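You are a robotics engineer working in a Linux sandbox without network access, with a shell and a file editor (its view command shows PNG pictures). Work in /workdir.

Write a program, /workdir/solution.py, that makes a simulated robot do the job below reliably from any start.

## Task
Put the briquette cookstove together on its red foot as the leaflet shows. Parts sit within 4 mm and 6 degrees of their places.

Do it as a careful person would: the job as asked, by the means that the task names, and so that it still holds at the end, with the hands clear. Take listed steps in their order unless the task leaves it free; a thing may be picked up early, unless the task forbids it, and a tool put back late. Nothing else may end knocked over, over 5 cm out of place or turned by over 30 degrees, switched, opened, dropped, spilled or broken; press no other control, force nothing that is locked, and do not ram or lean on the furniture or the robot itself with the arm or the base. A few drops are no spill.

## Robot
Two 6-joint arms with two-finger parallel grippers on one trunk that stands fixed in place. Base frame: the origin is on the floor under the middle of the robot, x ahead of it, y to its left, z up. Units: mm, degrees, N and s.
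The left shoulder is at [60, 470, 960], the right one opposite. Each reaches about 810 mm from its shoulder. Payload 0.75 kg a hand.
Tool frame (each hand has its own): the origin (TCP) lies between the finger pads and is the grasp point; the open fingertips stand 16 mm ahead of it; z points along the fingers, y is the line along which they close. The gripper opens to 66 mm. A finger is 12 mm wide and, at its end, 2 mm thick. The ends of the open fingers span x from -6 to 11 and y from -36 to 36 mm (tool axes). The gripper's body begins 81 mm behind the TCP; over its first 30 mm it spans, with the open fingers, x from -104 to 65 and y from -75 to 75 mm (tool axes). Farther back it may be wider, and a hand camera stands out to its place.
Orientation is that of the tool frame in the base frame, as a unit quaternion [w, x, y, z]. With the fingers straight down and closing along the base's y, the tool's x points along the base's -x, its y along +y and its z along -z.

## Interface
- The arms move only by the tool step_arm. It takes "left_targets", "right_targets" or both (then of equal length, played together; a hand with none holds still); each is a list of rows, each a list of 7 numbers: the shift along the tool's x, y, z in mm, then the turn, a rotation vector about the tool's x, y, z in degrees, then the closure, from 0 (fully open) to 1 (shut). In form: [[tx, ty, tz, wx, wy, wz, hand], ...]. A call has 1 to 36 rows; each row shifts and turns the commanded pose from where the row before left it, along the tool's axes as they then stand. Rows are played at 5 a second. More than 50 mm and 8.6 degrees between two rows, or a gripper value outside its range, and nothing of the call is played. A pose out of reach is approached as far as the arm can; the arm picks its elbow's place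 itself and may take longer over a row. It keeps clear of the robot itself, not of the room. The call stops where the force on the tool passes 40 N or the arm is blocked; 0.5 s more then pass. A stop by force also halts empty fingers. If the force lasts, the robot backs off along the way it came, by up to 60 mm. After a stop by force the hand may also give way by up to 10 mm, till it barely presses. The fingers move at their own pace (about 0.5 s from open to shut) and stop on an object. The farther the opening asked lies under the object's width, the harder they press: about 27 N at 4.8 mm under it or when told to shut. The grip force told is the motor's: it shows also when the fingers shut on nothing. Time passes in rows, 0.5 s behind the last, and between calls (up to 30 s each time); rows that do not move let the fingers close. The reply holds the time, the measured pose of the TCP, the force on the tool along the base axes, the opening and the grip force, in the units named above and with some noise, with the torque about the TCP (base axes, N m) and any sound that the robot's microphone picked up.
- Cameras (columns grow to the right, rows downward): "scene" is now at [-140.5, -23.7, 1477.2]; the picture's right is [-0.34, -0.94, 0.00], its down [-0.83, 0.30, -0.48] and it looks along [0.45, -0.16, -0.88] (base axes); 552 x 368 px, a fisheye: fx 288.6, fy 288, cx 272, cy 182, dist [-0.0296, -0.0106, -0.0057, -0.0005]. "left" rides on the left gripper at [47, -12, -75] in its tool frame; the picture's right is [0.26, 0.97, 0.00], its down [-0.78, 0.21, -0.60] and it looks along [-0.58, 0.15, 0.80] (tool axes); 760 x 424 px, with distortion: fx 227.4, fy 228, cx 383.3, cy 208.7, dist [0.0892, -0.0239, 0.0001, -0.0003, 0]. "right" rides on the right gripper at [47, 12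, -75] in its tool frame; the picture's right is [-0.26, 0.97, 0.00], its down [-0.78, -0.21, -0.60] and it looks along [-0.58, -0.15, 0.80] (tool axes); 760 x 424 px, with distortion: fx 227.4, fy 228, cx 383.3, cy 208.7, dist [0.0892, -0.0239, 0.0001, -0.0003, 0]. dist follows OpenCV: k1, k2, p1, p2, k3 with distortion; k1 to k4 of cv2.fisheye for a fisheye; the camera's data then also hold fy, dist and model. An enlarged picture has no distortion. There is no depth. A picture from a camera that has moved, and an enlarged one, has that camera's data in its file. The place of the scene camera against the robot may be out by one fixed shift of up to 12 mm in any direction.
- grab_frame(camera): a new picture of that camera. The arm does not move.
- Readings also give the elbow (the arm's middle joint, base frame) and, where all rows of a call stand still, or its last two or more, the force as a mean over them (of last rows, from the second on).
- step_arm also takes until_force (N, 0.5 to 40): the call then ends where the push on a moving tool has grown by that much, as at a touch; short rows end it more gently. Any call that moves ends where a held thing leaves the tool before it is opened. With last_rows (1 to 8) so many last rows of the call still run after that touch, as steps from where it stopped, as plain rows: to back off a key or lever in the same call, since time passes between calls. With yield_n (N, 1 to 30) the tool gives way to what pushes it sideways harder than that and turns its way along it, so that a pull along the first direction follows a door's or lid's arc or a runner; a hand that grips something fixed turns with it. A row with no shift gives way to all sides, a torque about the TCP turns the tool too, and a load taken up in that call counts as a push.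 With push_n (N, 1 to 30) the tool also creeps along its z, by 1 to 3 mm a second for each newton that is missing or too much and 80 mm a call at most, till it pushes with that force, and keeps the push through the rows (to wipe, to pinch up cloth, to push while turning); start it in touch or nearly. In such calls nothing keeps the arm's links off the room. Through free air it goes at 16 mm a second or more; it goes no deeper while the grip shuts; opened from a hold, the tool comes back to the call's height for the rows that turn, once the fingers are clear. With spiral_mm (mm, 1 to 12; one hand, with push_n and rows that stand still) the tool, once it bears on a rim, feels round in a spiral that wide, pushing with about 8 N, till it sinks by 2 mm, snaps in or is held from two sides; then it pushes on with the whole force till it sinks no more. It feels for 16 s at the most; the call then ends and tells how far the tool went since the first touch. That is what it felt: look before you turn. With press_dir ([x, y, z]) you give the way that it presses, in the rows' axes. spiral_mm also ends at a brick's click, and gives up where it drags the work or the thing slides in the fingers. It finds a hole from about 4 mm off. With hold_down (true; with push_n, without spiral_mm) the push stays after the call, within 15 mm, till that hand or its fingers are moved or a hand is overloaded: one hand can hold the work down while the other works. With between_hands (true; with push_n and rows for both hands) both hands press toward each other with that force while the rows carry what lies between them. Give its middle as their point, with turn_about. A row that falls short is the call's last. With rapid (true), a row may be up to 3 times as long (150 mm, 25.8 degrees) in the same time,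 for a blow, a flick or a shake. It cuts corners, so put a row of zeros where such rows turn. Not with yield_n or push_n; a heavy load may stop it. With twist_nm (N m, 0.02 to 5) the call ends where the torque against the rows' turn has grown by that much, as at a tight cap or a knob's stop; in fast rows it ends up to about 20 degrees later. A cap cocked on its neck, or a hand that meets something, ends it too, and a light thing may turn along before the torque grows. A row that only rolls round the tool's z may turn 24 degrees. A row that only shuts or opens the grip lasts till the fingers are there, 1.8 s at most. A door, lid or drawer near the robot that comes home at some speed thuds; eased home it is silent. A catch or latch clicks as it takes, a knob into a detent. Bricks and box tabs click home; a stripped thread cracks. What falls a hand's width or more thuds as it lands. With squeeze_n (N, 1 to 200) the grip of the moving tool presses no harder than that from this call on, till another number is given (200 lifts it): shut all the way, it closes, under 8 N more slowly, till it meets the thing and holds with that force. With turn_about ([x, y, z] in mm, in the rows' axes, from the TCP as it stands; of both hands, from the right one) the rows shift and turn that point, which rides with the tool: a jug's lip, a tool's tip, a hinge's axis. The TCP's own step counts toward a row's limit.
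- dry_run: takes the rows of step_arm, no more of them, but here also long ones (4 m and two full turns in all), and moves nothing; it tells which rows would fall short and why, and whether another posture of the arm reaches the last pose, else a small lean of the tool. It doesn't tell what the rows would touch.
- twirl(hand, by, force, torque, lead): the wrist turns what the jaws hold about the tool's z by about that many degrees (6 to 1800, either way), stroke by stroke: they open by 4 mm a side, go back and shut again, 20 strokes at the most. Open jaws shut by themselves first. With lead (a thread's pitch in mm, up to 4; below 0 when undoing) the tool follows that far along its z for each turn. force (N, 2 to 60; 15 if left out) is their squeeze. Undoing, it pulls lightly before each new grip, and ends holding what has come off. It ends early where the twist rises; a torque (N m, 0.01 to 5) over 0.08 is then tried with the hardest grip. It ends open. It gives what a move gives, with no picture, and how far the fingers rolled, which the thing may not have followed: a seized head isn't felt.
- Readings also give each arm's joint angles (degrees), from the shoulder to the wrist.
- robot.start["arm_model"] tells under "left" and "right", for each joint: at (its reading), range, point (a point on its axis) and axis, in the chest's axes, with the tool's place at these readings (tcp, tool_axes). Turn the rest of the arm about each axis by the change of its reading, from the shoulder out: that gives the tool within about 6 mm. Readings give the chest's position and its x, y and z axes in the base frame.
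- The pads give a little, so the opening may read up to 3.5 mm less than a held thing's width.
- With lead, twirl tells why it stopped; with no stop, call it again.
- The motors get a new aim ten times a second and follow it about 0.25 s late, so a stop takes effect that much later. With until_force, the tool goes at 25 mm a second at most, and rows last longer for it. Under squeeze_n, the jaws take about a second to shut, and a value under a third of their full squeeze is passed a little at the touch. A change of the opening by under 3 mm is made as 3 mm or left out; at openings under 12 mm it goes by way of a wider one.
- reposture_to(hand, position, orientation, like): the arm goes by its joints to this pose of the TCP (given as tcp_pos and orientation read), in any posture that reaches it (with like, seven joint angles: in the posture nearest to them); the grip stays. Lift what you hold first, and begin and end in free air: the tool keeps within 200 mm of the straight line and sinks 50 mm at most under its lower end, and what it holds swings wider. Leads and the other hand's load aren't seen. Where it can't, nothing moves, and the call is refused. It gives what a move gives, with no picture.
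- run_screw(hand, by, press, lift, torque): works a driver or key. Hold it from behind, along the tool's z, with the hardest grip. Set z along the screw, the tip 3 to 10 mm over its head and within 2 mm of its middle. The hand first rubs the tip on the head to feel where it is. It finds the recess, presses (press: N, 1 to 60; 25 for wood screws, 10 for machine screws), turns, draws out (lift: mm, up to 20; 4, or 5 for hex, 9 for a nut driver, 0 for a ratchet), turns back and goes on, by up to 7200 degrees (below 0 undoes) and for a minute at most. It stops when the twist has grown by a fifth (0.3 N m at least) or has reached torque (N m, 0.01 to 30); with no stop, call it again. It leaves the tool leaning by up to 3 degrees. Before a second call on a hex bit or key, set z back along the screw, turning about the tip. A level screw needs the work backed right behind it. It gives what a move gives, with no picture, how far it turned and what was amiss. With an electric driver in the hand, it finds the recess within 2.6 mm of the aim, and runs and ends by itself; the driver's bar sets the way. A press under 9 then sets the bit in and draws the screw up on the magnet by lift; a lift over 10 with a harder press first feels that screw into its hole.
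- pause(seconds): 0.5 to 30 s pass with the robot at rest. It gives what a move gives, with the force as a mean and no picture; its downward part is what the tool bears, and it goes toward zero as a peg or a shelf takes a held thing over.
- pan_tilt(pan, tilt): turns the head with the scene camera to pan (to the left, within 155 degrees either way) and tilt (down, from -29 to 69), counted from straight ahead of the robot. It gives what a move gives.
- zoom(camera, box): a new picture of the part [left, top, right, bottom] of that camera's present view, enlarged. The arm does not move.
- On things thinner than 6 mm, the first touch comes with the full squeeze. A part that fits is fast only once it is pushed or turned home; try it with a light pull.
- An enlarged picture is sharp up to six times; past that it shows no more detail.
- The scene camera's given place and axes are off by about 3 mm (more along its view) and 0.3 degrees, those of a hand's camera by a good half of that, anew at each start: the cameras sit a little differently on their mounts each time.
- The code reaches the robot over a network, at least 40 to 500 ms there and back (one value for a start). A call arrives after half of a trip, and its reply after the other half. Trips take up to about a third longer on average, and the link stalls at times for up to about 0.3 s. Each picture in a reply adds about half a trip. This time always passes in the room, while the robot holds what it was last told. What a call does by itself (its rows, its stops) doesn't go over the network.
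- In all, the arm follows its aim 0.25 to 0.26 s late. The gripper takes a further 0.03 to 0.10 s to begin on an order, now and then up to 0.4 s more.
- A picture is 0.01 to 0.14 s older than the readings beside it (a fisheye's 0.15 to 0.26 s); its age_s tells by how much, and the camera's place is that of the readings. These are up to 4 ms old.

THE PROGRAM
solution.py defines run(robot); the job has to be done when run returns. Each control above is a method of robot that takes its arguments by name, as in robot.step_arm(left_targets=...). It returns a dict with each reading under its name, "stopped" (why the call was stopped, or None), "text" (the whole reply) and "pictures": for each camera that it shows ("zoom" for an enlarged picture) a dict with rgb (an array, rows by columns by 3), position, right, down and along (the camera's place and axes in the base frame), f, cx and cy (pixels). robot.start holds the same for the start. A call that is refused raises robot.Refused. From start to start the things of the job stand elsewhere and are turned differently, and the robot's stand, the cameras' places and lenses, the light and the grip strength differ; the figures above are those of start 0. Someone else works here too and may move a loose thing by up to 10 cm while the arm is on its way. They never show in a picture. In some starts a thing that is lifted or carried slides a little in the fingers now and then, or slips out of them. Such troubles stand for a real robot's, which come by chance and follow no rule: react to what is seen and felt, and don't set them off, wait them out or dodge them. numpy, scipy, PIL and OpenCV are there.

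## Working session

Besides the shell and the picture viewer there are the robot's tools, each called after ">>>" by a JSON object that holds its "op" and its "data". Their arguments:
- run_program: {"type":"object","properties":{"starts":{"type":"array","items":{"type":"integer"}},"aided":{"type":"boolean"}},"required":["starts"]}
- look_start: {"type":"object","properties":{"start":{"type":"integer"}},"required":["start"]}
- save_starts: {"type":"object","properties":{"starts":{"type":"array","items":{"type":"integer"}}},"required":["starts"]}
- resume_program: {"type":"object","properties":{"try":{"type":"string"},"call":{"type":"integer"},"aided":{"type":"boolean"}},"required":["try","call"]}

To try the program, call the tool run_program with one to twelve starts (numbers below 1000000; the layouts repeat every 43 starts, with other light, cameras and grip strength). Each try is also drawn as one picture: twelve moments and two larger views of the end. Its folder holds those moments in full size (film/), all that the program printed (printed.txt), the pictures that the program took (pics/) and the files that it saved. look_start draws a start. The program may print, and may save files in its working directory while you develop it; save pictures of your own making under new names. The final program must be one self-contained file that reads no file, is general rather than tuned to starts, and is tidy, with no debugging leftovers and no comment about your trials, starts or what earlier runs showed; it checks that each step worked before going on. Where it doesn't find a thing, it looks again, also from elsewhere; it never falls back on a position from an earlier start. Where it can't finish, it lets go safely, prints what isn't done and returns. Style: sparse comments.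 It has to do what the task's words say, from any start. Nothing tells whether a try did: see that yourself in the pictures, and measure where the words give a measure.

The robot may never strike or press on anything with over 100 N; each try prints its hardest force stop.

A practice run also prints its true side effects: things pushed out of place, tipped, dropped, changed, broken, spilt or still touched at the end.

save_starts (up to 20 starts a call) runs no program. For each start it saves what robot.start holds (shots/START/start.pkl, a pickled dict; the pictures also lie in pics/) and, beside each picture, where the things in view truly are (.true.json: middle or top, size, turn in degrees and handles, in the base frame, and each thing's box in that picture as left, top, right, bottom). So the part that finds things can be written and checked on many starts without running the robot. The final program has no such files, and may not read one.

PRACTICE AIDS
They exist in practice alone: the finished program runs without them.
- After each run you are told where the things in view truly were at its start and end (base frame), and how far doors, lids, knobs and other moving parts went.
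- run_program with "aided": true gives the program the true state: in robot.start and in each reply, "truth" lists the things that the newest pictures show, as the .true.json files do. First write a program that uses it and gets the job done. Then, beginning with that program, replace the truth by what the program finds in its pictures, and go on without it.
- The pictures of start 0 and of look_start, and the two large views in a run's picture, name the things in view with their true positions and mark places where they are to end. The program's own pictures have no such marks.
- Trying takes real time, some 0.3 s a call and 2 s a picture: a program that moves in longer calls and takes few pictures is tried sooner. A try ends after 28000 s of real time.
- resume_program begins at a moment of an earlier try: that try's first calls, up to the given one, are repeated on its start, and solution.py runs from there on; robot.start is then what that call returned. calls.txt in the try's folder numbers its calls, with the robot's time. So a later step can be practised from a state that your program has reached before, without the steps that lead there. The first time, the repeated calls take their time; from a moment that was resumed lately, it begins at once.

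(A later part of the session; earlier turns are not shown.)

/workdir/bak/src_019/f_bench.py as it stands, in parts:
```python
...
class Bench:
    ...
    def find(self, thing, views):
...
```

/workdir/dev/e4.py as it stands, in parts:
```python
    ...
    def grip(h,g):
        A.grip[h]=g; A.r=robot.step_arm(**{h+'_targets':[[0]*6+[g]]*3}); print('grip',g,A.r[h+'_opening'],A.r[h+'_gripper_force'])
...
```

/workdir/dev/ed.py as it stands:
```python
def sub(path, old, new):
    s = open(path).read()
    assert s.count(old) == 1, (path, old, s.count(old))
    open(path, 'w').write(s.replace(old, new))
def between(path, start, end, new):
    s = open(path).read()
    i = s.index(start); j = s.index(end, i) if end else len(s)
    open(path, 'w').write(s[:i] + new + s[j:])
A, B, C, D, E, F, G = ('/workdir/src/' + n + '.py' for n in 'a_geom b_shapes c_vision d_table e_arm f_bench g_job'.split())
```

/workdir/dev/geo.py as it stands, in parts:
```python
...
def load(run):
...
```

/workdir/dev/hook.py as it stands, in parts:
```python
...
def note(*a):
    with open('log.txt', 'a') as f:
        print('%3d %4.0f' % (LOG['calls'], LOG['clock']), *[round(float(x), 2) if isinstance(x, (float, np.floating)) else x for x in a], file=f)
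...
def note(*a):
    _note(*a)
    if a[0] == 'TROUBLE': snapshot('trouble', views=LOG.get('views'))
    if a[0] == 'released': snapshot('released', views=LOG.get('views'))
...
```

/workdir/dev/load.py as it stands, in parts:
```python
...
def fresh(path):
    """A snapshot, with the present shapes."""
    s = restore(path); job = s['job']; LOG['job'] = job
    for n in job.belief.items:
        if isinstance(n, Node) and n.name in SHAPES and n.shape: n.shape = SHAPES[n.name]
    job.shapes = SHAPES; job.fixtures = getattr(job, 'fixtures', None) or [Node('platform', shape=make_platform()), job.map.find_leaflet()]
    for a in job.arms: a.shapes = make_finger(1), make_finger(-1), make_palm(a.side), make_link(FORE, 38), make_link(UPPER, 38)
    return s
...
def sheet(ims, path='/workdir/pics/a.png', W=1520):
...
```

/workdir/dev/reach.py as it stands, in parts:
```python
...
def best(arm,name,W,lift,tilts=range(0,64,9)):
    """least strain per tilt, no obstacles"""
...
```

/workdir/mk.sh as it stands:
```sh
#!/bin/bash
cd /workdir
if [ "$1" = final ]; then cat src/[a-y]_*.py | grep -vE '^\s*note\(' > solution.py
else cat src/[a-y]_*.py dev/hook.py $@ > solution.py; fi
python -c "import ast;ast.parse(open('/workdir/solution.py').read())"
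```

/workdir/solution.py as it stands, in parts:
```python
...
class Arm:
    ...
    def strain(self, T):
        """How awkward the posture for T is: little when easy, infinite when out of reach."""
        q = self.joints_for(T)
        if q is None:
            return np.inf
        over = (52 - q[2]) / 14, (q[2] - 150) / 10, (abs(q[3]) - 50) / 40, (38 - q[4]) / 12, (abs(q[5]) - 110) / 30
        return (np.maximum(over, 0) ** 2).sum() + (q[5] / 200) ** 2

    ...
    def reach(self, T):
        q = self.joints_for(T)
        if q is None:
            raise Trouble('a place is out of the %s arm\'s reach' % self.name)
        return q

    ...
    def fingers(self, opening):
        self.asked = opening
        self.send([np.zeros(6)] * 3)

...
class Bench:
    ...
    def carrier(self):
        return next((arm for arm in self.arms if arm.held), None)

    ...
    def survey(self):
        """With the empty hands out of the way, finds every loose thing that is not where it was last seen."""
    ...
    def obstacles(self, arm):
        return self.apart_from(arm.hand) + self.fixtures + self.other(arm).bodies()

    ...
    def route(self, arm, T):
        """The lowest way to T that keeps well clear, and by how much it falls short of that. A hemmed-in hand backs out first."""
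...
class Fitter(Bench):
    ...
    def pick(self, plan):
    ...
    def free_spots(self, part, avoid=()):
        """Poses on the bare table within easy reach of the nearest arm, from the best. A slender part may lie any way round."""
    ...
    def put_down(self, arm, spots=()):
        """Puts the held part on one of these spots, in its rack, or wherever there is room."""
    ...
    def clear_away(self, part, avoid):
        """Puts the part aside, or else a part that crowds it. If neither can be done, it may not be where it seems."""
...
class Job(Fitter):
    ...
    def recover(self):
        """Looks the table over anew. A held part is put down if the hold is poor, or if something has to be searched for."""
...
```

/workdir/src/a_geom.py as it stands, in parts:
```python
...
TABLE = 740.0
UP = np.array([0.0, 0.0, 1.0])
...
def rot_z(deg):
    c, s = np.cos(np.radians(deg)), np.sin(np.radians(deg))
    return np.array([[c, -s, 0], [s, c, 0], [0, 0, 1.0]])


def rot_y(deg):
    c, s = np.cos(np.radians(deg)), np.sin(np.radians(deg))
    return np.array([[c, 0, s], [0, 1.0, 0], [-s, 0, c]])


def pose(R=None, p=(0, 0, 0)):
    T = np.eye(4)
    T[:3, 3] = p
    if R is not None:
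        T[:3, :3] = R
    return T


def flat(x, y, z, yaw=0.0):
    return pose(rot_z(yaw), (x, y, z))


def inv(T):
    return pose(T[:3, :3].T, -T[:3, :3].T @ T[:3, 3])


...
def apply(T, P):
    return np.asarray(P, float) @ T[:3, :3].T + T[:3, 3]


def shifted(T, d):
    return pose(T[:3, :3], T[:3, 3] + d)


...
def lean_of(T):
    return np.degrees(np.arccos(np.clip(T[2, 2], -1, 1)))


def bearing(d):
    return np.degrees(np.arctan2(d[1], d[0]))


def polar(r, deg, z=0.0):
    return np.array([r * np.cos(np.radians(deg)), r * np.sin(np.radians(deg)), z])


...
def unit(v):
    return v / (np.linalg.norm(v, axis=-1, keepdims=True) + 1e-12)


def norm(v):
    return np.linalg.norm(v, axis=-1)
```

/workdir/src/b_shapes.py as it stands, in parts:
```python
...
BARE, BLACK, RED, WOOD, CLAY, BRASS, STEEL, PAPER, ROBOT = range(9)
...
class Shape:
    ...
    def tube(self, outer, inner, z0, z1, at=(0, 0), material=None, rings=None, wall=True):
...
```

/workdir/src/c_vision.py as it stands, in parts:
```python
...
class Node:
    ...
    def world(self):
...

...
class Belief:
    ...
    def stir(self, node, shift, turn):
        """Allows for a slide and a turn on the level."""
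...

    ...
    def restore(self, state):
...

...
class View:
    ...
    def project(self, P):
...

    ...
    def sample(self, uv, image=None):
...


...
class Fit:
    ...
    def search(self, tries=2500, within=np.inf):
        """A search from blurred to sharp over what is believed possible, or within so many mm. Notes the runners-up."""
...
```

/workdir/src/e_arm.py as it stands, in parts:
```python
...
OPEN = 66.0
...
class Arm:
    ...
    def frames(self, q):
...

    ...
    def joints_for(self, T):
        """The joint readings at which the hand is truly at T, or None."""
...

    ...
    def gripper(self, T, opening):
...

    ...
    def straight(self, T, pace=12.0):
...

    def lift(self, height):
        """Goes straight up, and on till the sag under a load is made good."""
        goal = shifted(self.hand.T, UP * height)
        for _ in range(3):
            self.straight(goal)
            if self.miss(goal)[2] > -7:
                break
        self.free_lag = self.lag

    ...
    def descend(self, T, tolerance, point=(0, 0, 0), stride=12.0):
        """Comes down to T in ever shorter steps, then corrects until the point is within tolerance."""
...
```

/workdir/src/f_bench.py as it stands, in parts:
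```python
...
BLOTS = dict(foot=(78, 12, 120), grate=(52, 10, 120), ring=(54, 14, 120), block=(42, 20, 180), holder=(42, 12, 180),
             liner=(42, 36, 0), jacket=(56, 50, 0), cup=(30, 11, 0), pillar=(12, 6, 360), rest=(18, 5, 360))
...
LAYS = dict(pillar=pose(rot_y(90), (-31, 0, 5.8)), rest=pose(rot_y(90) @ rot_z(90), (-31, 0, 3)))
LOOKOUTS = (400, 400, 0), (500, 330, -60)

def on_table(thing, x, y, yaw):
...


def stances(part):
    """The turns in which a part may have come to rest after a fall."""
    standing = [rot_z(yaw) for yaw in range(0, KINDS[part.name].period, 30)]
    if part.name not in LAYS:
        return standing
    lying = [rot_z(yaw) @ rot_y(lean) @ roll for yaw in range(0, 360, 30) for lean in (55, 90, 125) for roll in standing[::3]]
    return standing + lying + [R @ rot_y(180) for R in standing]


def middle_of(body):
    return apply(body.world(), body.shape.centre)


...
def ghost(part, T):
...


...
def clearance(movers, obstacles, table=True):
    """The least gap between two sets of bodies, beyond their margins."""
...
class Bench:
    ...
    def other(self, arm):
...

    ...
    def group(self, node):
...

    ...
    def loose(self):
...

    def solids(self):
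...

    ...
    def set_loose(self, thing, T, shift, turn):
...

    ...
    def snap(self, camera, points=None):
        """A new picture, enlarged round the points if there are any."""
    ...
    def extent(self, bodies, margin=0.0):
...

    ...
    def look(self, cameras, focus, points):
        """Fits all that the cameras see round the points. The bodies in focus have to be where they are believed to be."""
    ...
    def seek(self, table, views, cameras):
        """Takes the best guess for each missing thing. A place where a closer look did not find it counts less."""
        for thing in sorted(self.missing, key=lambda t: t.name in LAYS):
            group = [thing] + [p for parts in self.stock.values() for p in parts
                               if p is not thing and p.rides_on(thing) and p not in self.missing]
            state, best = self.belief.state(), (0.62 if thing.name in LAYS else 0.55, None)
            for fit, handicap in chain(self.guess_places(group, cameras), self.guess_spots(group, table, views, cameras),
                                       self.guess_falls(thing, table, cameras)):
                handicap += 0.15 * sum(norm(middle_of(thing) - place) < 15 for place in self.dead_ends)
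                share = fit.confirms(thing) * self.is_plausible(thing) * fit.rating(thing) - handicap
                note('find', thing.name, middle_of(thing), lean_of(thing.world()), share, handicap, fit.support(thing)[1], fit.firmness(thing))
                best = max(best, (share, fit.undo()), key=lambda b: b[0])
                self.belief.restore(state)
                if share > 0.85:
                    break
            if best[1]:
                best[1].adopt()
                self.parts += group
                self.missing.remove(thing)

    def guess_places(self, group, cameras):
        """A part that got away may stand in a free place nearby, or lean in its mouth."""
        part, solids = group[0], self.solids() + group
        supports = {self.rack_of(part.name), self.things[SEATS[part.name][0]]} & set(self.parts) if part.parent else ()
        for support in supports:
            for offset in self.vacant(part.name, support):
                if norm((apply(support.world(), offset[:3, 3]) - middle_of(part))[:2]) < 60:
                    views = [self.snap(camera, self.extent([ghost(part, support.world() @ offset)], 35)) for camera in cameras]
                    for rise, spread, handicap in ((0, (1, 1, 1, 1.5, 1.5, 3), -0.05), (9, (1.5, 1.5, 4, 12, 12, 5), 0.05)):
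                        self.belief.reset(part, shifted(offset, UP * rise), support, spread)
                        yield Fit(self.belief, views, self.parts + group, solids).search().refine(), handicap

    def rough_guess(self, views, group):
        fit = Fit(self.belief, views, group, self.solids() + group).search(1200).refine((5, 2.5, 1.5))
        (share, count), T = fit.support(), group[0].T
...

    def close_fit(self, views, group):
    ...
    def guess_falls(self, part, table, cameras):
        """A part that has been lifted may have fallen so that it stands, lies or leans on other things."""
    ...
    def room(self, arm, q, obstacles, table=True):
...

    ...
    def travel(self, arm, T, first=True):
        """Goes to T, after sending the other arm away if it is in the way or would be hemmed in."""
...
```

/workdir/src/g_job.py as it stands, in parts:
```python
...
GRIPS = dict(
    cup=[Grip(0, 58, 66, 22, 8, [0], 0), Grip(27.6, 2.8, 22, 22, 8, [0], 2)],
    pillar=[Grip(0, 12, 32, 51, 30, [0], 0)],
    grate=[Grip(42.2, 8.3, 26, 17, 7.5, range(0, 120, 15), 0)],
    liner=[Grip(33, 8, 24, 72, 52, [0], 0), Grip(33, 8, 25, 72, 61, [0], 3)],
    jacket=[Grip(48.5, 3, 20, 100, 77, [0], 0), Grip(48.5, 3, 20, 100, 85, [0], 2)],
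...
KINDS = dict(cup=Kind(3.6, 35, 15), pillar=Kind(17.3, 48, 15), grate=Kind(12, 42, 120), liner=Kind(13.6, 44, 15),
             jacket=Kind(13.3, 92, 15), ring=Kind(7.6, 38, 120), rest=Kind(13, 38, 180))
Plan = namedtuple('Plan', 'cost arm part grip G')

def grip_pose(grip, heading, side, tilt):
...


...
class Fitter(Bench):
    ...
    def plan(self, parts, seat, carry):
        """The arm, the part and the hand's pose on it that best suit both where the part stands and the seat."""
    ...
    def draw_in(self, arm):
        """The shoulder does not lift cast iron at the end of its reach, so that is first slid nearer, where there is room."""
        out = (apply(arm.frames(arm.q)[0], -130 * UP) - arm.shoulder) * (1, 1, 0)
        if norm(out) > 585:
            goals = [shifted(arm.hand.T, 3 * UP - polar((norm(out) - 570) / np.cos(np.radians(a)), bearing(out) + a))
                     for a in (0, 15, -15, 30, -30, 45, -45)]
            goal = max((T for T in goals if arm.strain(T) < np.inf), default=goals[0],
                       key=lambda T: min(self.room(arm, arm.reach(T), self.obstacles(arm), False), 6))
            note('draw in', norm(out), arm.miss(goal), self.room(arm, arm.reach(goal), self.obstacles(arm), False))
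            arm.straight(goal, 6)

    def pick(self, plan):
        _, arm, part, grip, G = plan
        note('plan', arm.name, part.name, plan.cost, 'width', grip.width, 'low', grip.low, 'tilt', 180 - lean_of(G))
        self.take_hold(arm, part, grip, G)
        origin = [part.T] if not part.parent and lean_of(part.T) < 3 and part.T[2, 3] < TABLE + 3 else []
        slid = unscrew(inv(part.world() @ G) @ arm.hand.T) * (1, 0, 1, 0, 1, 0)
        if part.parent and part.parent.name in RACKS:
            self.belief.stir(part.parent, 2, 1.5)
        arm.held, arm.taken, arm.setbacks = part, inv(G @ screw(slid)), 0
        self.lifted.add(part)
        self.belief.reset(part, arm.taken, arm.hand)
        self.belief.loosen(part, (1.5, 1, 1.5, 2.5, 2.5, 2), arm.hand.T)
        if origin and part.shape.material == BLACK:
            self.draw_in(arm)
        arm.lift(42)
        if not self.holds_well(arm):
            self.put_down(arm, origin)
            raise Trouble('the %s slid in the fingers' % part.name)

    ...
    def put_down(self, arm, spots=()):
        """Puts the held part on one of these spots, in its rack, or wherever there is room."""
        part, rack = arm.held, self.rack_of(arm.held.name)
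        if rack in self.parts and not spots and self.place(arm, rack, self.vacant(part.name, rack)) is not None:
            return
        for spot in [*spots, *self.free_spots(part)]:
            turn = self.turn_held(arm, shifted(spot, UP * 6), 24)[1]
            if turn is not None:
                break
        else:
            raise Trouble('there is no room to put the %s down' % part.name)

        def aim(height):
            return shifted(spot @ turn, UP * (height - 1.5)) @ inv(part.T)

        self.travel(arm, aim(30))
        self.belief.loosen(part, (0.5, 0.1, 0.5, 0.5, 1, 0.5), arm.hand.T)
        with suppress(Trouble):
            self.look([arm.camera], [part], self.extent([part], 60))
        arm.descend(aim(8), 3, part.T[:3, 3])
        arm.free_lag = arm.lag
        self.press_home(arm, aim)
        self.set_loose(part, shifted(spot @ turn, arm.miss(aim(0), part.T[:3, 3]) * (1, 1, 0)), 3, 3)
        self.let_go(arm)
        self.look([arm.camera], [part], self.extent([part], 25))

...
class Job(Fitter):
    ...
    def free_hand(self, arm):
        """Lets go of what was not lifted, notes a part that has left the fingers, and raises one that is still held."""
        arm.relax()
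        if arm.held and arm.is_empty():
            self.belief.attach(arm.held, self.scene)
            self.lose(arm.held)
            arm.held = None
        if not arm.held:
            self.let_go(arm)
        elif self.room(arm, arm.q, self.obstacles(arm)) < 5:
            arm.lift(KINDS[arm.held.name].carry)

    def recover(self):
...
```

```bash
cd /workdir && cat > /tmp/slips.py <<'E'
import glob,re
n=0
for d in sorted(glob.glob('/workdir/runs/0[2-4]*_start*')):
    r=int(d.split('/')[-1][:3])
    if r in (29,30,31,32,33): continue
    try: L=open(d+'/log.txt').read().split('\n')
    except Exception:
        try:
            for l in open(d+'/printed.txt'):
                if 'left the tool' in l or 'slipped' in l or 'slid' in l: print(d[14:],l.strip()[:110])
            n+=1
        except Exception: pass
        continue
    n+=1; part=None
    for i,l in enumerate(L):
        m=re.search(r'plan (\w+) (\w+)',l)
        if m: part=m[2]
        if 'TROUBLE' in l and ('left the tool' in l or 'slipped' in l or 'slid' in l):
            nxt=next((x for x in L[i:i+40] if 'find ' in x),'')
            print(d[14:],part,l[l.find('TROUBLE')+8:][:60],'|',nxt[9:70])
print(n)
E
python /tmp/slips.py; cat dev/fault.py
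```

```text
022_start13 grate the left arm was stopped in row 2 (left hand): the held thin | 
023_start17 pillar the left arm was stopped in row 1 (left hand): the held thin | 
023_start29 pillar the left arm was stopped in row 7 (left hand): the held thin | 
023_start5 jacket the jacket slid in the fingers | 
024_start1 grate the left arm was stopped in row 2 (left hand): the held thin | find grate [506.7 207.3 740.    0.   -0.   80.1] 1.0 141.0
024_start1 rest the right arm was stopped in row 5 (right hand): the held th | find rest [ 374.6 -251.   743.     6.7  124.1  124.1] 0.66 18
024_start1 rest the right arm was stopped in row 5 (right hand): the held th | 
024_start1 rest the right arm was stopped in row 7 (right hand): the held th | 
024_start51 jacket the right arm was stopped in row 4 (right hand): the held th | find jacket [ 485.1 -768.5  740.     0.     0.     0. ] 0.0 1
024_start52 jacket the right arm was stopped in row 5 (right hand): the held th | find jacket [345.4 -64.1 740.    0.   -0.    0. ] 0.8 284.0
024_start52 cup the right arm was stopped in row 18 (right hand): the held t | find cup [ 384.7 -163.4  740.     0.     0.     0. ] 0.9 324.
024_start59 ring the right arm was stopped in row 32 (right hand): the held t | find ring [579.3 755.8 740.   -0.    0.  136.3] 0.0 110.1
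028_start51 liner the liner slid in the fingers | find jacket [ 510.4 -147.4  740.     0.     0.     0. ] 0.9 2
028_start51 jacket the right arm was stopped in row 5 (right hand): the held th | find jacket [ 510.4 -147.4  740.     0.     0.     0. ] 0.9 2
028_start56 liner the left arm was stopped in row 7 (left hand): the held thin | find liner [464.2 267.8 740.    0.   -0.    0. ] 0.99 163.0
028_start59 cup the left arm was stopped in row 5 (left hand): the held thin | find cup [433.1 242.  740.    0.    0.    0. ] 0.92 324.0
028_start59 ring the right arm was stopped in row 6 (right hand): the held th | find ring [ 691.4 -387.6  740.    -0.     0.    91.1] 0.93 14
028_start59 rest the right arm was stopped in row 7 (right hand): the held th | 
035_start101 liner the left arm was stopped in row 7 (left hand): the held thin | find liner [529.2 446.3 776. ] 0.0 0.97 0.0 320.0 0.84
035_start101 jacket the right arm was stopped in row 1 (right hand): the held th | find jacket [ 598.6 -153.1  790. ] 0.0 0.91 0.0 541.0 0.77
035_start103 rest the right arm was stopped in row 7 (right hand): the held th | find rest [ 377.5 -346.3  770. ] 0.17 1.03 -0.05 249.0 0.91
035_start94 cup the left arm was stopped in row 7 (left hand): the held thin | find cup [566.   12.1 751. ] 0.0 0.94 0.0 644.0 0.85
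035_start94 rest the right arm was stopped in row 5 (right hand): the held th | find rest [ 365.3 -280.1  770.2] 0.04 0.99 -0.05 240.0 0.69
035_start94 rest the right arm was stopped in row 5 (right hand): the held th | find rest [ 364.9 -280.6  770.1] 0.16 1.01 -0.05 237.0 0.85
035_start94 rest the right arm was stopped in row 5 (right hand): the held th | find rest [ 339.6 -372.7  770.1] 0.1 1.03 -0.05 253.0 0.94
035_start98 jacket the jacket slid in the fingers  | 
035_start98 rest the right arm was stopped in row 5 (right hand): the held th | find rest [ 416.2 -271.1  768.5] 4.21 0.05 -0.05 270.0 0.08
035_start99 rest the right arm was stopped in row 5 (right hand): the held th | find rest [ 324.5 -381.9  768.7] 0.26 0.05 -0.05 244.0 0.13
036_start106 ring the right arm was stopped in row 9 (right hand): the held th | find ring [ 708.9 -488.4  755.5] 0.0 0.9 0.0 283.2 0.81
036_start108 cup the left arm was stopped in row 21 (left hand): the held thi | find cup [477.5  64.7 751. ] 0.0 0.0 0.0 608.0 0.16
036_start109 liner the left arm was stopped in row 7 (left hand): the held thin | find liner [554.4 274.9 776. ] 0.0 0.99 0.0 315.0 0.91
036_start129 rest the right arm was stopped in row 5 (right hand): the held th | find rest [ 378.8 -241.1  770. ] 0.36 1.02 -0.05 272.0 0.9
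036_start129 rest the right arm was stopped in row 5 (right hand): the held th | find rest [ 379.1 -240.7  770. ] 0.37 1.03 -0.05 271.0 0.95
037_start33 Setback at the cup: the left arm was stopped in row 6 (left hand): the held thing left the tool.
038_start33 jacket the jacket slid in the fingers  | find jacket [ 568.4 -182.7  790. ] 0.0 0.91 0.0 541.0 0.73
039_start36 ring the right arm was stopped in row 7 (right hand): the held th | find ring [ 583.3 -348.9  755.5] 0.0 0.89 0.0 297.8 0.8
039_start74 pillar the left arm was stopped in row 7 (left hand): the held thin | find pillar [303.2 354.9 778.1] 0.33 1.02 -0.05 124.0 0.85
039_start82 pillar the left arm was stopped in row 7 (left hand): the held thin | find pillar [432.6 134.9 778.4] 1.46 0.05 -0.05 136.0 0.04
040_start4004 Setback at the rest: the right arm was stopped in row 7 (right hand): the held thing left the tool.
041_start42 liner the left arm was stopped in row 8 (left hand): the held thin | find liner [651.  629.1 776. ] 0.0 -0.0 0.0 122.0 0.07
139


# ---- practice only: lets a carried part fall, to exercise the recovery
FAULT = dict(plan=None, at=None)
_travel, _send, _survey = Bench.travel, Arm.send, Bench.survey
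def _faulty_travel(self, arm, T, first=True):
    if FAULT['plan'] is None:
        s = self.robot.start; FAULT['rng'] = rng = np.random.default_rng(int(abs(s['left_tcp_pos'][0] * 1000 + s['right_tcp_pos'][1] * 37)) + SALT)
        FAULT['plan'] = list(PLANS[rng.integers(len(PLANS))]); FAULT['skip'] = False; note('FAULT plan', FAULT['plan'])
    if arm.held and arm.held.name in FAULT['plan'] and sys._getframe(1).f_code.co_name == 'insert':
        FAULT['skip'] = not FAULT['skip']
        if FAULT['skip']:
            FAULT['plan'].remove(arm.held.name); FAULT['at'] = (arm, FAULT['rng'].uniform() ** POWER)
    elif arm.held and sys._getframe(1).f_code.co_name == 'insert': FAULT['skip'] = False
    return _travel(self, arm, T, first)
def _faulty_send(self, rows):
    if not FAULT['at'] or FAULT['at'][0] is not self: return _send(self, rows)
    k = int(FAULT['at'][1] * len(rows)); FAULT['at'] = None; rows = list(rows); more = rows[k:k + 3] + [np.zeros(6)] * 2
    for row in rows[k + 3:][::-1]: self.commanded = self.commanded @ inv(screw(row))
    if k: _send(self, rows[:k])
    note('FAULT drop', self.held.name, 'row', k, 'of', len(rows), 'at', self.held.world()[:3, 3])
    snapshot('drop')
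    self.asked = min(self.grip.width + 4, OPEN); _send(self, more); self.fingers(0)
    raise Trouble('the %s was let fall' % self.held.name)
def _told_survey(self):
    try: return _survey(self)
    finally:
        if FAULT['plan'] is not None:
            t = self.robot.grab_frame(camera='scene').get('truth') or []
            t = t.get('things', t.get('scene', [])) if isinstance(t, dict) else t
            try: note('TRUTH', *['%s %s y%d t%d;' % (x['name'].split()[-1], [int(c) for c in x['centre']], x['yaw'], x['tilt']) for x in t])
            except Exception: note('TRUTH', t)
            note('MISSING', [t.name for t in self.missing])
Bench.travel, Arm.send, Bench.survey = _faulty_travel, _faulty_send, _told_survey
import sys
SALT, POWER = 0, 1.3
PLANS = [['pillar', 'pillar', 'rest', 'rest'], ['cup', 'grate', 'liner', 'jacket', 'ring', 'rest'], ['pillar', 'rest'], ['rest', 'rest', 'rest'], ['liner', 'jacket', 'ring', 'rest']]
```

```bash
cd /workdir && python - <<'E'
exec(open('/workdir/dev/ed.py').read())
sub(G, """        \"\"\"The shoulder does not lift cast iron at the end of its reach, so that is first slid nearer, where there is room.\"\"\"
        out = (apply(arm.frames(arm.q)[0], -130 * UP) - arm.shoulder) * (1, 1, 0)
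        if norm(out) > 585:
""", """        \"\"\"The shoulder does not lift a heavy part at the end of its reach, so that is first slid nearer, where there is room.\"\"\"
        out = (apply(arm.frames(arm.q)[0], -130 * UP) - arm.shoulder) * (1, 1, 0)
        if norm(out) > 585:
            if HEAVY[arm.held.name]:
                arm.straight(shifted(arm.hand.T, UP * HEAVY[arm.held.name]), 6)
""")
sub(G, "        if origin and part.shape.material == BLACK:\n", "        if origin and part.name in HEAVY:\n")
sub(G, "Plan = namedtuple(", """# The heavy parts, and how far the hand rises before it slides them: a tall one would tip if it dragged with its full weight.
HEAVY = dict(grate=0, ring=0, jacket=14)
Plan = namedtuple(""")
sub(E, """        \"\"\"Goes straight up, and on till the sag under a load is made good.\"\"\"
        goal = shifted(self.hand.T, UP * height)
""", """        \"\"\"Goes up, as straight as the reach allows, and on till the sag under a load is made good.\"\"\"
        inward = unit((self.shoulder - self.hand.T[:3, 3]) * (1, 1, 0))
        goals = [shifted(self.hand.T, UP * height + pull * inward) for pull in range(0, 100, 5)]
        goal = next((T for T in goals if self.joints_for(T) is not None), goals[0])
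""")
sub(G, """            arm.lift(KINDS[arm.held.name].carry)
""", """            with suppress(Trouble):
                arm.lift(KINDS[arm.held.name].carry)
""")
E
grep -n "^E\b\|^E =\|E," dev/ed.py | head -3; sed -n 1,45p src/b_shapes.py; python - <<'E'
import json,glob
f=sorted(glob.glob('/workdir/shots/*/pics/*.true.json'))[:1]; print(f)
E
```

```text
9:A, B, C, D, E, F, G = ('/workdir/src/' + n + '.py' for n in 'a_geom b_shapes c_vision d_table e_arm f_bench g_job'.split())


# ---------------------------------------------------------------- shapes of the parts

BARE, BLACK, RED, WOOD, CLAY, BRASS, STEEL, PAPER, ROBOT = range(9)
# Brightness, red over green and green over blue of each material, as logarithms against the table's.
TINT = np.array([[0, 0, 0], [-1.2, -0.07, -0.2], [-0.85, 0.55, -0.15], [-0.4, 0.2, 0.25], [-0.1, 0.2, 0.08],
                 [-0.5, 0.2, 0.6], [-0.15, -0.03, -0.1], [0.15, -0.05, -0.18], [-1.4, -0.07, -0.2]])
CHANNELS = np.array([1.0, 1.6, 1.3])


class Shape:
    """Solids (tubes along z, convex blocks) with the edges that a camera can see on them. Rough ones have a margin."""

    def __init__(self, material, margin=0.0):
        self.material, self.margin = material, margin
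        self.tubes, self.blocks, self.rings, self.lines, self.walls = [], [], [], [], []
        self.corners, self.bore = np.zeros((0, 3)), 0

    def tube(self, outer, inner, z0, z1, at=(0, 0), material=None, rings=None, wall=True):
        self.tubes.append((at[0], at[1], outer, inner, z0, z1, self.material if material is None else material))
        self.bore = max(self.bore, inner * (not any(at)))
        if rings is None:
            rings = [(outer, z0), (outer, z1)] + ([(inner, z1)] if inner else [])
        self.rings += [(at[0], at[1], r, z) for r, z in rings]
        if wall:
            self.walls.append((at[0], at[1], outer, z0, z1))
        return self.enclose([polar(outer * 1.05, a, z) + [at[0], at[1], 0] for a in range(0, 360, 30) for z in (z0, z1)])

    def block(self, points, material=None):
        planes = np.unique(ConvexHull(points).equations.round(4), axis=0)
        self.blocks.append((planes, self.material if material is None else material))
        return self.enclose(points)

    def box(self, size, z0, z1, T=np.eye(4)):
        x, y = size[0] / 2, size[1] / 2
        low, high = (apply(T, [(x, y, z), (-x, y, z), (-x, -y, z), (x, -y, z)]) for z in (z0, z1))
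        self.lines += list(zip(low, high))
        return self.loop(low).loop(high).block(np.vstack([low, high]))

    def slot(self, size, z, T):
        x, y = size[0] / 2, size[1] / 2
        return self.loop(apply(T, [(x, y, z), (-x, y, z), (-x, -y, z), (x, -y, z)]))

    def loop(self, points):
['/workdir/shots/0/pics/000_left.true.json']
```

```bash
cd /workdir && export OMP_NUM_THREADS=1 OPENBLAS_NUM_THREADS=1 && ls runs/041_start42/pics | sort -n | grep png | sed -n '100,135p' | tr '\n' ' '; ls runs | sed 's/_start.*//' | uniq -c | tail -15; grep -h "TRUTH\|FAULT drop" runs/03[0-3]_start*/log.txt | grep -A1 -E "drop (liner|jacket)" | grep -oE "FAULT drop.*|(liner|jacket) \[[^;]*;" | tr '\n' ' ' | sed 's/FAULT/\nFAULT/g'
```

```text
235_zoom.png 240_zoom.png 241_zoom.png 242_zoom.png 243_zoom.png 244_zoom.png 246_zoom.png 251_zoom.png 259_zoom.png 264_zoom.png 265_zoom.png 268_zoom.png 269_zoom.png 275_zoom.png 276_zoom.png 283_zoom.png 284_zoom.png 288_zoom.png 289_zoom.png 290_zoom.png 292_zoom.png 293_zoom.png 295_zoom.png 299_zoom.png 308_zoom.png 311_zoom.png 312_zoom.png 315_zoom.png 316_zoom.png 319_zoom.png 320_zoom.png 330_zoom.png 331_zoom.png 335_zoom.png 336_zoom.png 337_zoom.png       1 026
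      1 027
     12 028
     12 029
      4 031
      6 032
      4 033
     12 034
     12 035
     12 036
     12 037
      4 038
     12 039
     12 040
      3 041
```

```bash
cd /workdir && export OMP_NUM_THREADS=1 OPENBLAS_NUM_THREADS=1 && sed -n 45,80p src/b_shapes.py && cat > /tmp/u.py <<'E'
exec(open('/workdir/dev/load.py').read())
ims=[]
for run in ('039_start36','039_start75','039_start77','039_start81'):
    fs=sorted(glob.glob('/workdir/runs/%s/snap*released.pkl'%run))
    for f in fs:
        s=fresh(f); job=s['job']; j=job.things['jacket']
        if j.parent is not None and job.things['ring'].parent is None:
            for v in s['views']:
                W=j.world(); eye=apply(inv(W),v.camera.world()[:3,3])
                a,z=np.meshgrid(bearing(eye)+np.arange(-60,60,.4),np.arange(104,-4,-.33))
                P=np.stack([50*np.cos(np.radians(a)),50*np.sin(np.radians(a)),z],-1)
                uv=v.project(apply(W,P)).astype(np.float32)
                im=cv2.remap(v.pic['rgb'],uv[...,0],uv[...,1],cv2.INTER_LINEAR)
                for zz in range(0,101,10): im[int((104-zz)/.33),:12]=(255,0,0)
                ims.append(im)
            break
sheet(ims)
E
python /tmp/u.py
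```

```text
    def loop(self, points):
        points = np.array(points, float)
        self.lines += list(zip(points, np.roll(points, 1, 0)))
        return self

    def enclose(self, points):
        self.corners = np.vstack([self.corners, points])
        self.centre = (self.corners.min(0) + self.corners.max(0)) / 2
        self.radius = norm(self.corners - self.centre).max()
        return self

    def edges(self, eye, gap):
        """Points along the edges and outlines as seen from eye, and their tangents."""
        P, D = [], []
        for x, y, r, z in self.rings:
            n = max(10, int(2 * np.pi * r / gap))
            a = (np.arange(n) + 0.5) * 2 * np.pi / n
            P.append(np.c_[x + r * np.cos(a), y + r * np.sin(a), np.full(n, z)])
            D.append(np.c_[-np.sin(a), np.cos(a), np.zeros(n)])
        lines = list(self.lines)
        for x, y, r, z0, z1 in self.walls:
            d = eye[:2] - (x, y)
            if norm(d) > r * 1.02:
                for side in (1, -1):
                    p = polar(r, bearing(d) + side * np.degrees(np.arccos(r / norm(d)))) + [x, y, 0]
                    lines.append((p + z0 * UP, p + z1 * UP))
        for a, b in lines:
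            n = max(1, int(norm(b - a) / gap))
            P.append(a + (b - a) * ((np.arange(n) + 0.5) / n)[:, None])
            D.append(np.tile(unit(b - a), (n, 1)))
        return np.vstack(P), np.vstack(D)

    def cast(self, eye, rays, swell=0.0):
        """Where along each ray it first meets the shape (swollen by so much), and the material there."""
        best, what = np.full(len(rays), np.inf), np.zeros(len(rays), int)
```

View /workdir/pics/a.png

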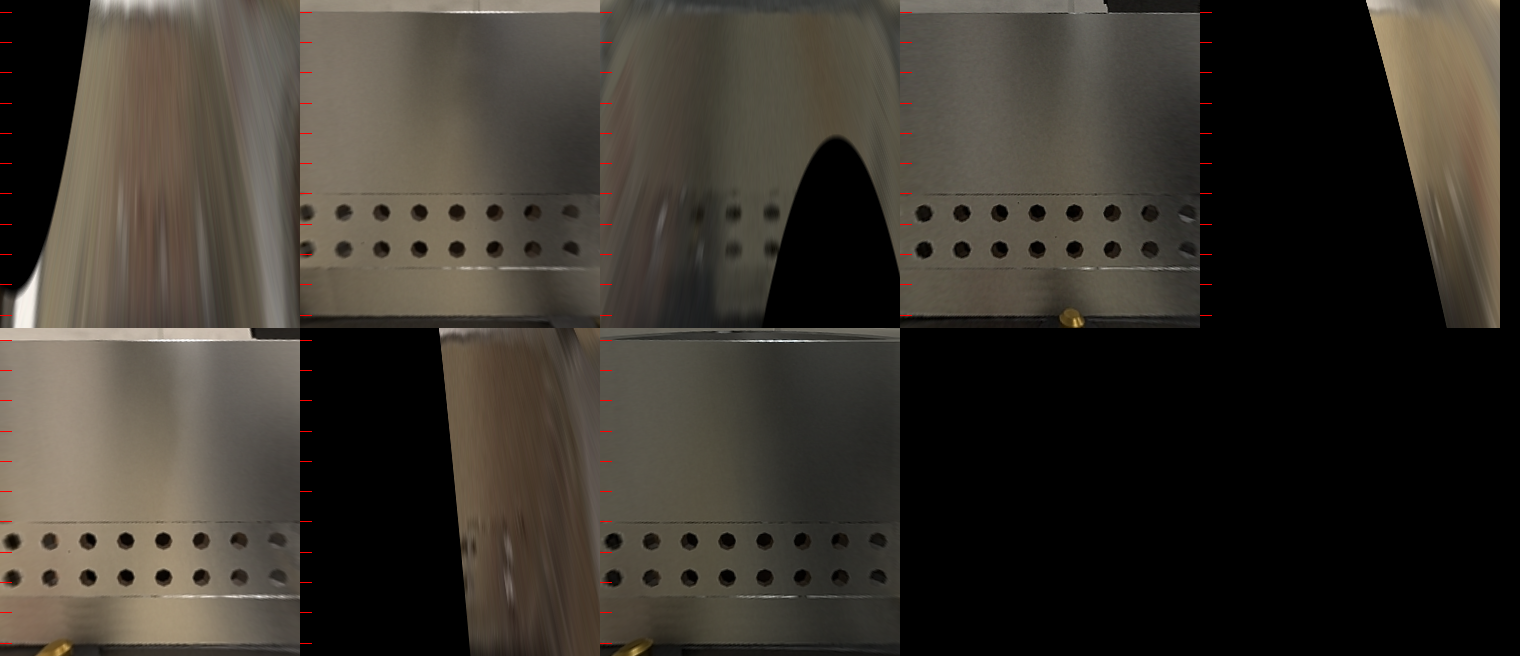

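```bash
cd /workdir && export OMP_NUM_THREADS=1 OPENBLAS_NUM_THREADS=1 && rm -rf bak/src_042a && cp -r src bak/src_042a && python - <<'E'
exec(open('/workdir/dev/ed.py').read())
sub(F, """LOOKOUTS = """, """TOPPLES = dict(liner=pose(rot_y(90), (-36, 0, 37)), jacket=pose(rot_y(90), (-50, 0, 50)))
LOOKOUTS = """)
sub(F, """    if part.name not in LAYS:
        return standing
""", """    if part.name not in LAYS:
        return standing + [rot_z(yaw) @ rot_y(90) for yaw in range(0, 180 * (part.name in TOPPLES), 30)]
""")
sub(F, """def middle_of(body):""", """def holes_seen(view, T):
    \"\"\"How clearly the view shows the two rows of 24 holes, if the jacket has that pose.\"\"\"
    angles = bearing(apply(inv(T), view.camera.world()[:3, 3])) + np.arange(-45, 45)
    rows = view.sample(view.project(apply(T, [[polar(50, a, z) for a in angles] for z in range(18, 40, 2)])))[..., 0]
    return np.abs(np.diff(rows) @ np.exp(24j * np.radians(angles[1:]))).mean()


def middle_of(body):""")
sub(F, """                self.missing.remove(thing)

""", """                self.missing.remove(thing)
                if thing.name in TOPPLES and thing in self.lifted:
                    self.choose_top(thing, best[1].views)

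    def choose_top(self, tube, views):
        \"\"\"A fallen tube may be either way round. The jacket's holes tell; of a lying liner, the nearer end serves.\"\"\"
        ends, lying = (tube.T, tube.T @ pose(rot_y(180), 2 * tube.shape.centre)), lean_of(tube.T) > 45
        if tube.name == 'jacket':
            claims = [sum(holes_seen(view, T) for view in views) for T in ends]
        else:
            claims = [lying * min(norm(T[:3, 3] - arm.shoulder) for arm in self.arms) for T in ends]
        note('top', tube.name, np.multiply(claims, 10), lean_of(tube.T))
        if tube.parent is None and claims[1] > claims[0] * (1 if lying else 4):
            self.set_loose(tube, ends[1], 4, 3)

""")
between(F, """        \"\"\"Where the thing may stand or lie flat on the bare table.\"\"\"""", """    def guess_falls(""", """        \"\"\"Where the thing may stand or lie flat on the bare table.\"\"\"
        def put(T, shift, turn):
            self.set_loose(thing, T, shift, turn * (period > 0 or lean_of(T) > 45))

        thing, guesses, state = group[0], [], self.belief.state()
        (radius, height, period), last = BLOTS[thing.name], thing.world()[:2, 3]
        poses = [on_table(thing, 0, 0, yaw) for yaw in range(0, period or 1, 30)]
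        if thing.name in TOPPLES and thing in self.lifted:
            poses += [flat(0, 0, TABLE, yaw) @ TOPPLES[thing.name] for yaw in range(0, 180, 30)]
        spots = table.spots(thing.shape.material, radius, height, self.solids(), self.map.edge)
        for spot in sorted(spots, key=lambda s: norm(s - last) > 40):
            if all(norm(other.T[:2, 3] - spot) > 40 for other in self.loose()):
                view = min(views, key=lambda v: norm(v.project(np.r_[spot, TABLE]) - v.size / 2))
                for T in poses:
                    put(shifted(T, np.r_[spot, 0]), 22, 10)
                    guesses.append(self.rough_guess([view], group))
                if max(share for share, _ in guesses) > 0.75:
                    break
        self.belief.restore(state)
        for _, T in sorted(guesses, key=lambda g: -g[0])[:3]:
            put(T, 5, 3)
            yield self.close_fit([self.snap(camera, self.extent(group, 15)) for camera in cameras], group), 0

""")
sub(G, """def upright(T):""", """def way_out(grip, W):
    \"\"\"Fingers leave a wall along the part's axis, and all else upwards.\"\"\"
    return W[:3, 2] if grip.radius else UP


def upright(T):""")
sub(G, "            way = [shifted(W @ S @ G, UP * z) for z in (0, 14, 28)]", "            way = [shifted(W @ S @ G, way_out(grip, W) * z) for z in (0, 14, 28)]")
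sub(G, """        arm.asked = OPEN
        if base.parent is None:
            self.belief.stir(base, 3, 1)
        self.travel(arm, shifted(part.world() @ G, UP * (over + 22)))
""", """        aside = 28 * way_out(grip, part.world()) * (1, 1, 0) * (lean_of(part.world()) > 30)
        arm.asked = OPEN
        if base.parent is None:
            self.belief.stir(base, 3, 1)
        self.travel(arm, shifted(part.world() @ G, aside + UP * (over + 22)))
""")
sub(G, """        arm.descend(shifted(part.world() @ G, UP * over), 2.5, stride=16)
        self.look([arm.camera], [part], self.extent(self.group(base), 15))
""", """        arm.descend(shifted(part.world() @ G, aside if aside.any() else UP * over), 2.5, stride=16)
        self.look([arm.camera], [part], self.extent(self.group(base), 15))
        if aside.any():
            arm.straight(part.world() @ G, 6)
""")
E
cat > /tmp/t.py <<'E'
exec(open('/workdir/dev/load.py').read())
import time
s=fresh('/workdir/runs/041_start42/snap0432_trouble.pkl'); job=s['job']
for name in TOPPLES:
    part=job.stock[name][0]
    print(name,[(g.low,[t for t in range(0,55,9) if clearance(job.left.gripper(grip_pose(g,0,1,t),g.opening),[ghost(part,np.eye(4))],False)>0], [t for t in range(0,55,9) if clearance(job.left.gripper(grip_pose(g,0,1,-t),g.opening),[ghost(part,np.eye(4))],False)>0]) for g in GRIPS[name]])
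job.parts=[p for p in job.parts if p.name not in ('block','liner','jacket')]
for name in TOPPLES:
    part=job.stock[name][0]; job.parts.append(part)
    for x,y in ((745,415),(620,330),(520,380),(430,330)):
        row=[]
        for yaw in range(0,360,45):
            part.T=flat(x,y,TABLE,yaw)@TOPPLES[name]; part.parent=None; t=time.time()
            p=job.plan([part],flat(480,420,TABLE),30)
            row.append('%3d:%5.1f%s'%(yaw,p.cost,' t%2d'%(180-lean_of(p.G)) if p.arm else '    '))
        print(name,x,y,' '.join(row),round(time.time()-t,1))
    job.parts.remove(part)
E
python /tmp/t.py
```

```text
liner [(52, [0, 9, 18, 27], [0, 9, 18]), (61, [0, 9, 18, 27, 36, 45], [0, 9, 18, 27, 36])]
jacket [(77, [0, 9, 18, 27, 36, 45], [0, 9, 18, 27]), (85, [0, 9, 18, 27, 36, 45], [0, 9, 18, 27, 36])]
liner 745 415   0:  inf      45:  inf      90:  inf     135:  2.1 t17 180:  6.9 t17 225:  5.3 t27 270:  inf     315:  inf     0.4
liner 620 330   0:  inf      45:  inf      90:  1.4 t17 135:  3.4 t17 180:  5.6 t17 225:  1.4 t17 270:  9.1 t45 315:  inf     0.4
liner 520 380   0:  inf      45:  8.8 t45  90:  0.8 t 8 135:  3.1 t17 180:  6.8 t17 225:  1.5 t17 270:  5.5 t27 315:  inf     0.4
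liner 430 330   0:  8.8 t45  45:  2.0 t17  90:  1.2 t17 135:  5.4 t17 180:  9.4 t35 225:  1.2 t17 270:  1.3 t17 315:  8.8 t45 0.4
jacket 745 415   0:  inf      45:  inf      90:  inf     135:  2.1 t17 180:  5.3 t27 225:  1.4 t 8 270:  inf     315:  inf     0.5
jacket 620 330   0:  inf      45:  inf      90:  0.9 t 8 135:  2.9 t17 180:  4.4 t27 225:  1.0 t 8 270:  5.7 t45 315:  inf     0.4
jacket 520 380   0:  inf      45:  5.6 t45  90:  0.6 t 0 135:  2.4 t17 180:  4.4 t27 225:  0.9 t 8 270:  1.1 t18 315:  inf     0.5
jacket 430 330   0:  5.6 t45  45:  1.0 t18  90:  0.6 t 0 135:  2.7 t17 180:  6.8 t35 225:  0.5 t 8 270:  0.2 t 9 315:  5.6 t45 0.5
```

```bash
cd /workdir && cat > dev/tubes.py <<'E'


# ---- practice only: topples the tubes, to exercise standing them up
def _truth(job, name):
    t = job.robot.grab_frame(camera='scene').get('truth') or []
    t = t.get('things', t.get('scene', [])) if isinstance(t, dict) else t
    return [{k: x[k] for k in x if k not in ('name', 'size', 'box', 'handles')} for x in t if name in x['name']]
def _drill(self):
    s = self.robot.start; rng = np.random.default_rng(int(abs(s['left_tcp_pos'][0] * 1000 + s['right_tcp_pos'][1] * 37)) + SALT)
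    self.survey()
    for name in NAMES:
        part = self.things[name]
        try:
            if part in self.missing or lean_of(part.world()) > 20: continue
            self.pick(self.plan([part], part.world(), 30)); arm = self.carrier()
            spots = self.free_spots(part)[:40]
            for _ in range(400):
                c = spots[rng.integers(len(spots))][:3, 3] + UP * (part.shape.radius + rng.uniform(10, 50))
                R = rot_z(rng.uniform(0, 360)) @ rot_y(rng.uniform(55, 75)) @ rot_z(rng.uniform(0, 360))
                T = pose(R, c - R @ part.shape.centre) @ inv(part.T)
                if arm.strain(T) < 4 and self.route(arm, T)[0] < 2 and self.room(arm, arm.reach(T), self.obstacles(arm)) > 12: break
            self.travel(arm, T); note('DROP', name, middle_of(part), lean_of(part.world()))
            arm.fingers(34); self.robot.pause(seconds=1.5); arm.fingers(0)
        except Trouble as e: note('setup trouble', e)
        for k in range(5):
            try:
                self.recover()
                for a in self.arms:
                    if a.held: self.put_down(a); self.survey()
                note('STATE', name, middle_of(part), lean_of(part.world()), part.world()[:3, 2], _truth(self, name))
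                if lean_of(part.world()) < 10: print(name, 'stands after', k); break
                self.clear_away(part, [self.foot])
            except Exception as e:
                note('TROUBLE', e, '' if isinstance(e, Trouble) else traceback.format_exc(), _truth(self, name))
        else:
            print(name, 'not stood up')
            if part in self.missing: self.missing.remove(part)
Job.work = _drill
SALT, NAMES = 0, ('liner', 'jacket')
E
./mk.sh dev/tubes.py && tail -3 solution.py
```

```text
            if part in self.missing: self.missing.remove(part)
Job.work = _drill
SALT, NAMES = 0, ('liner', 'jacket')
```

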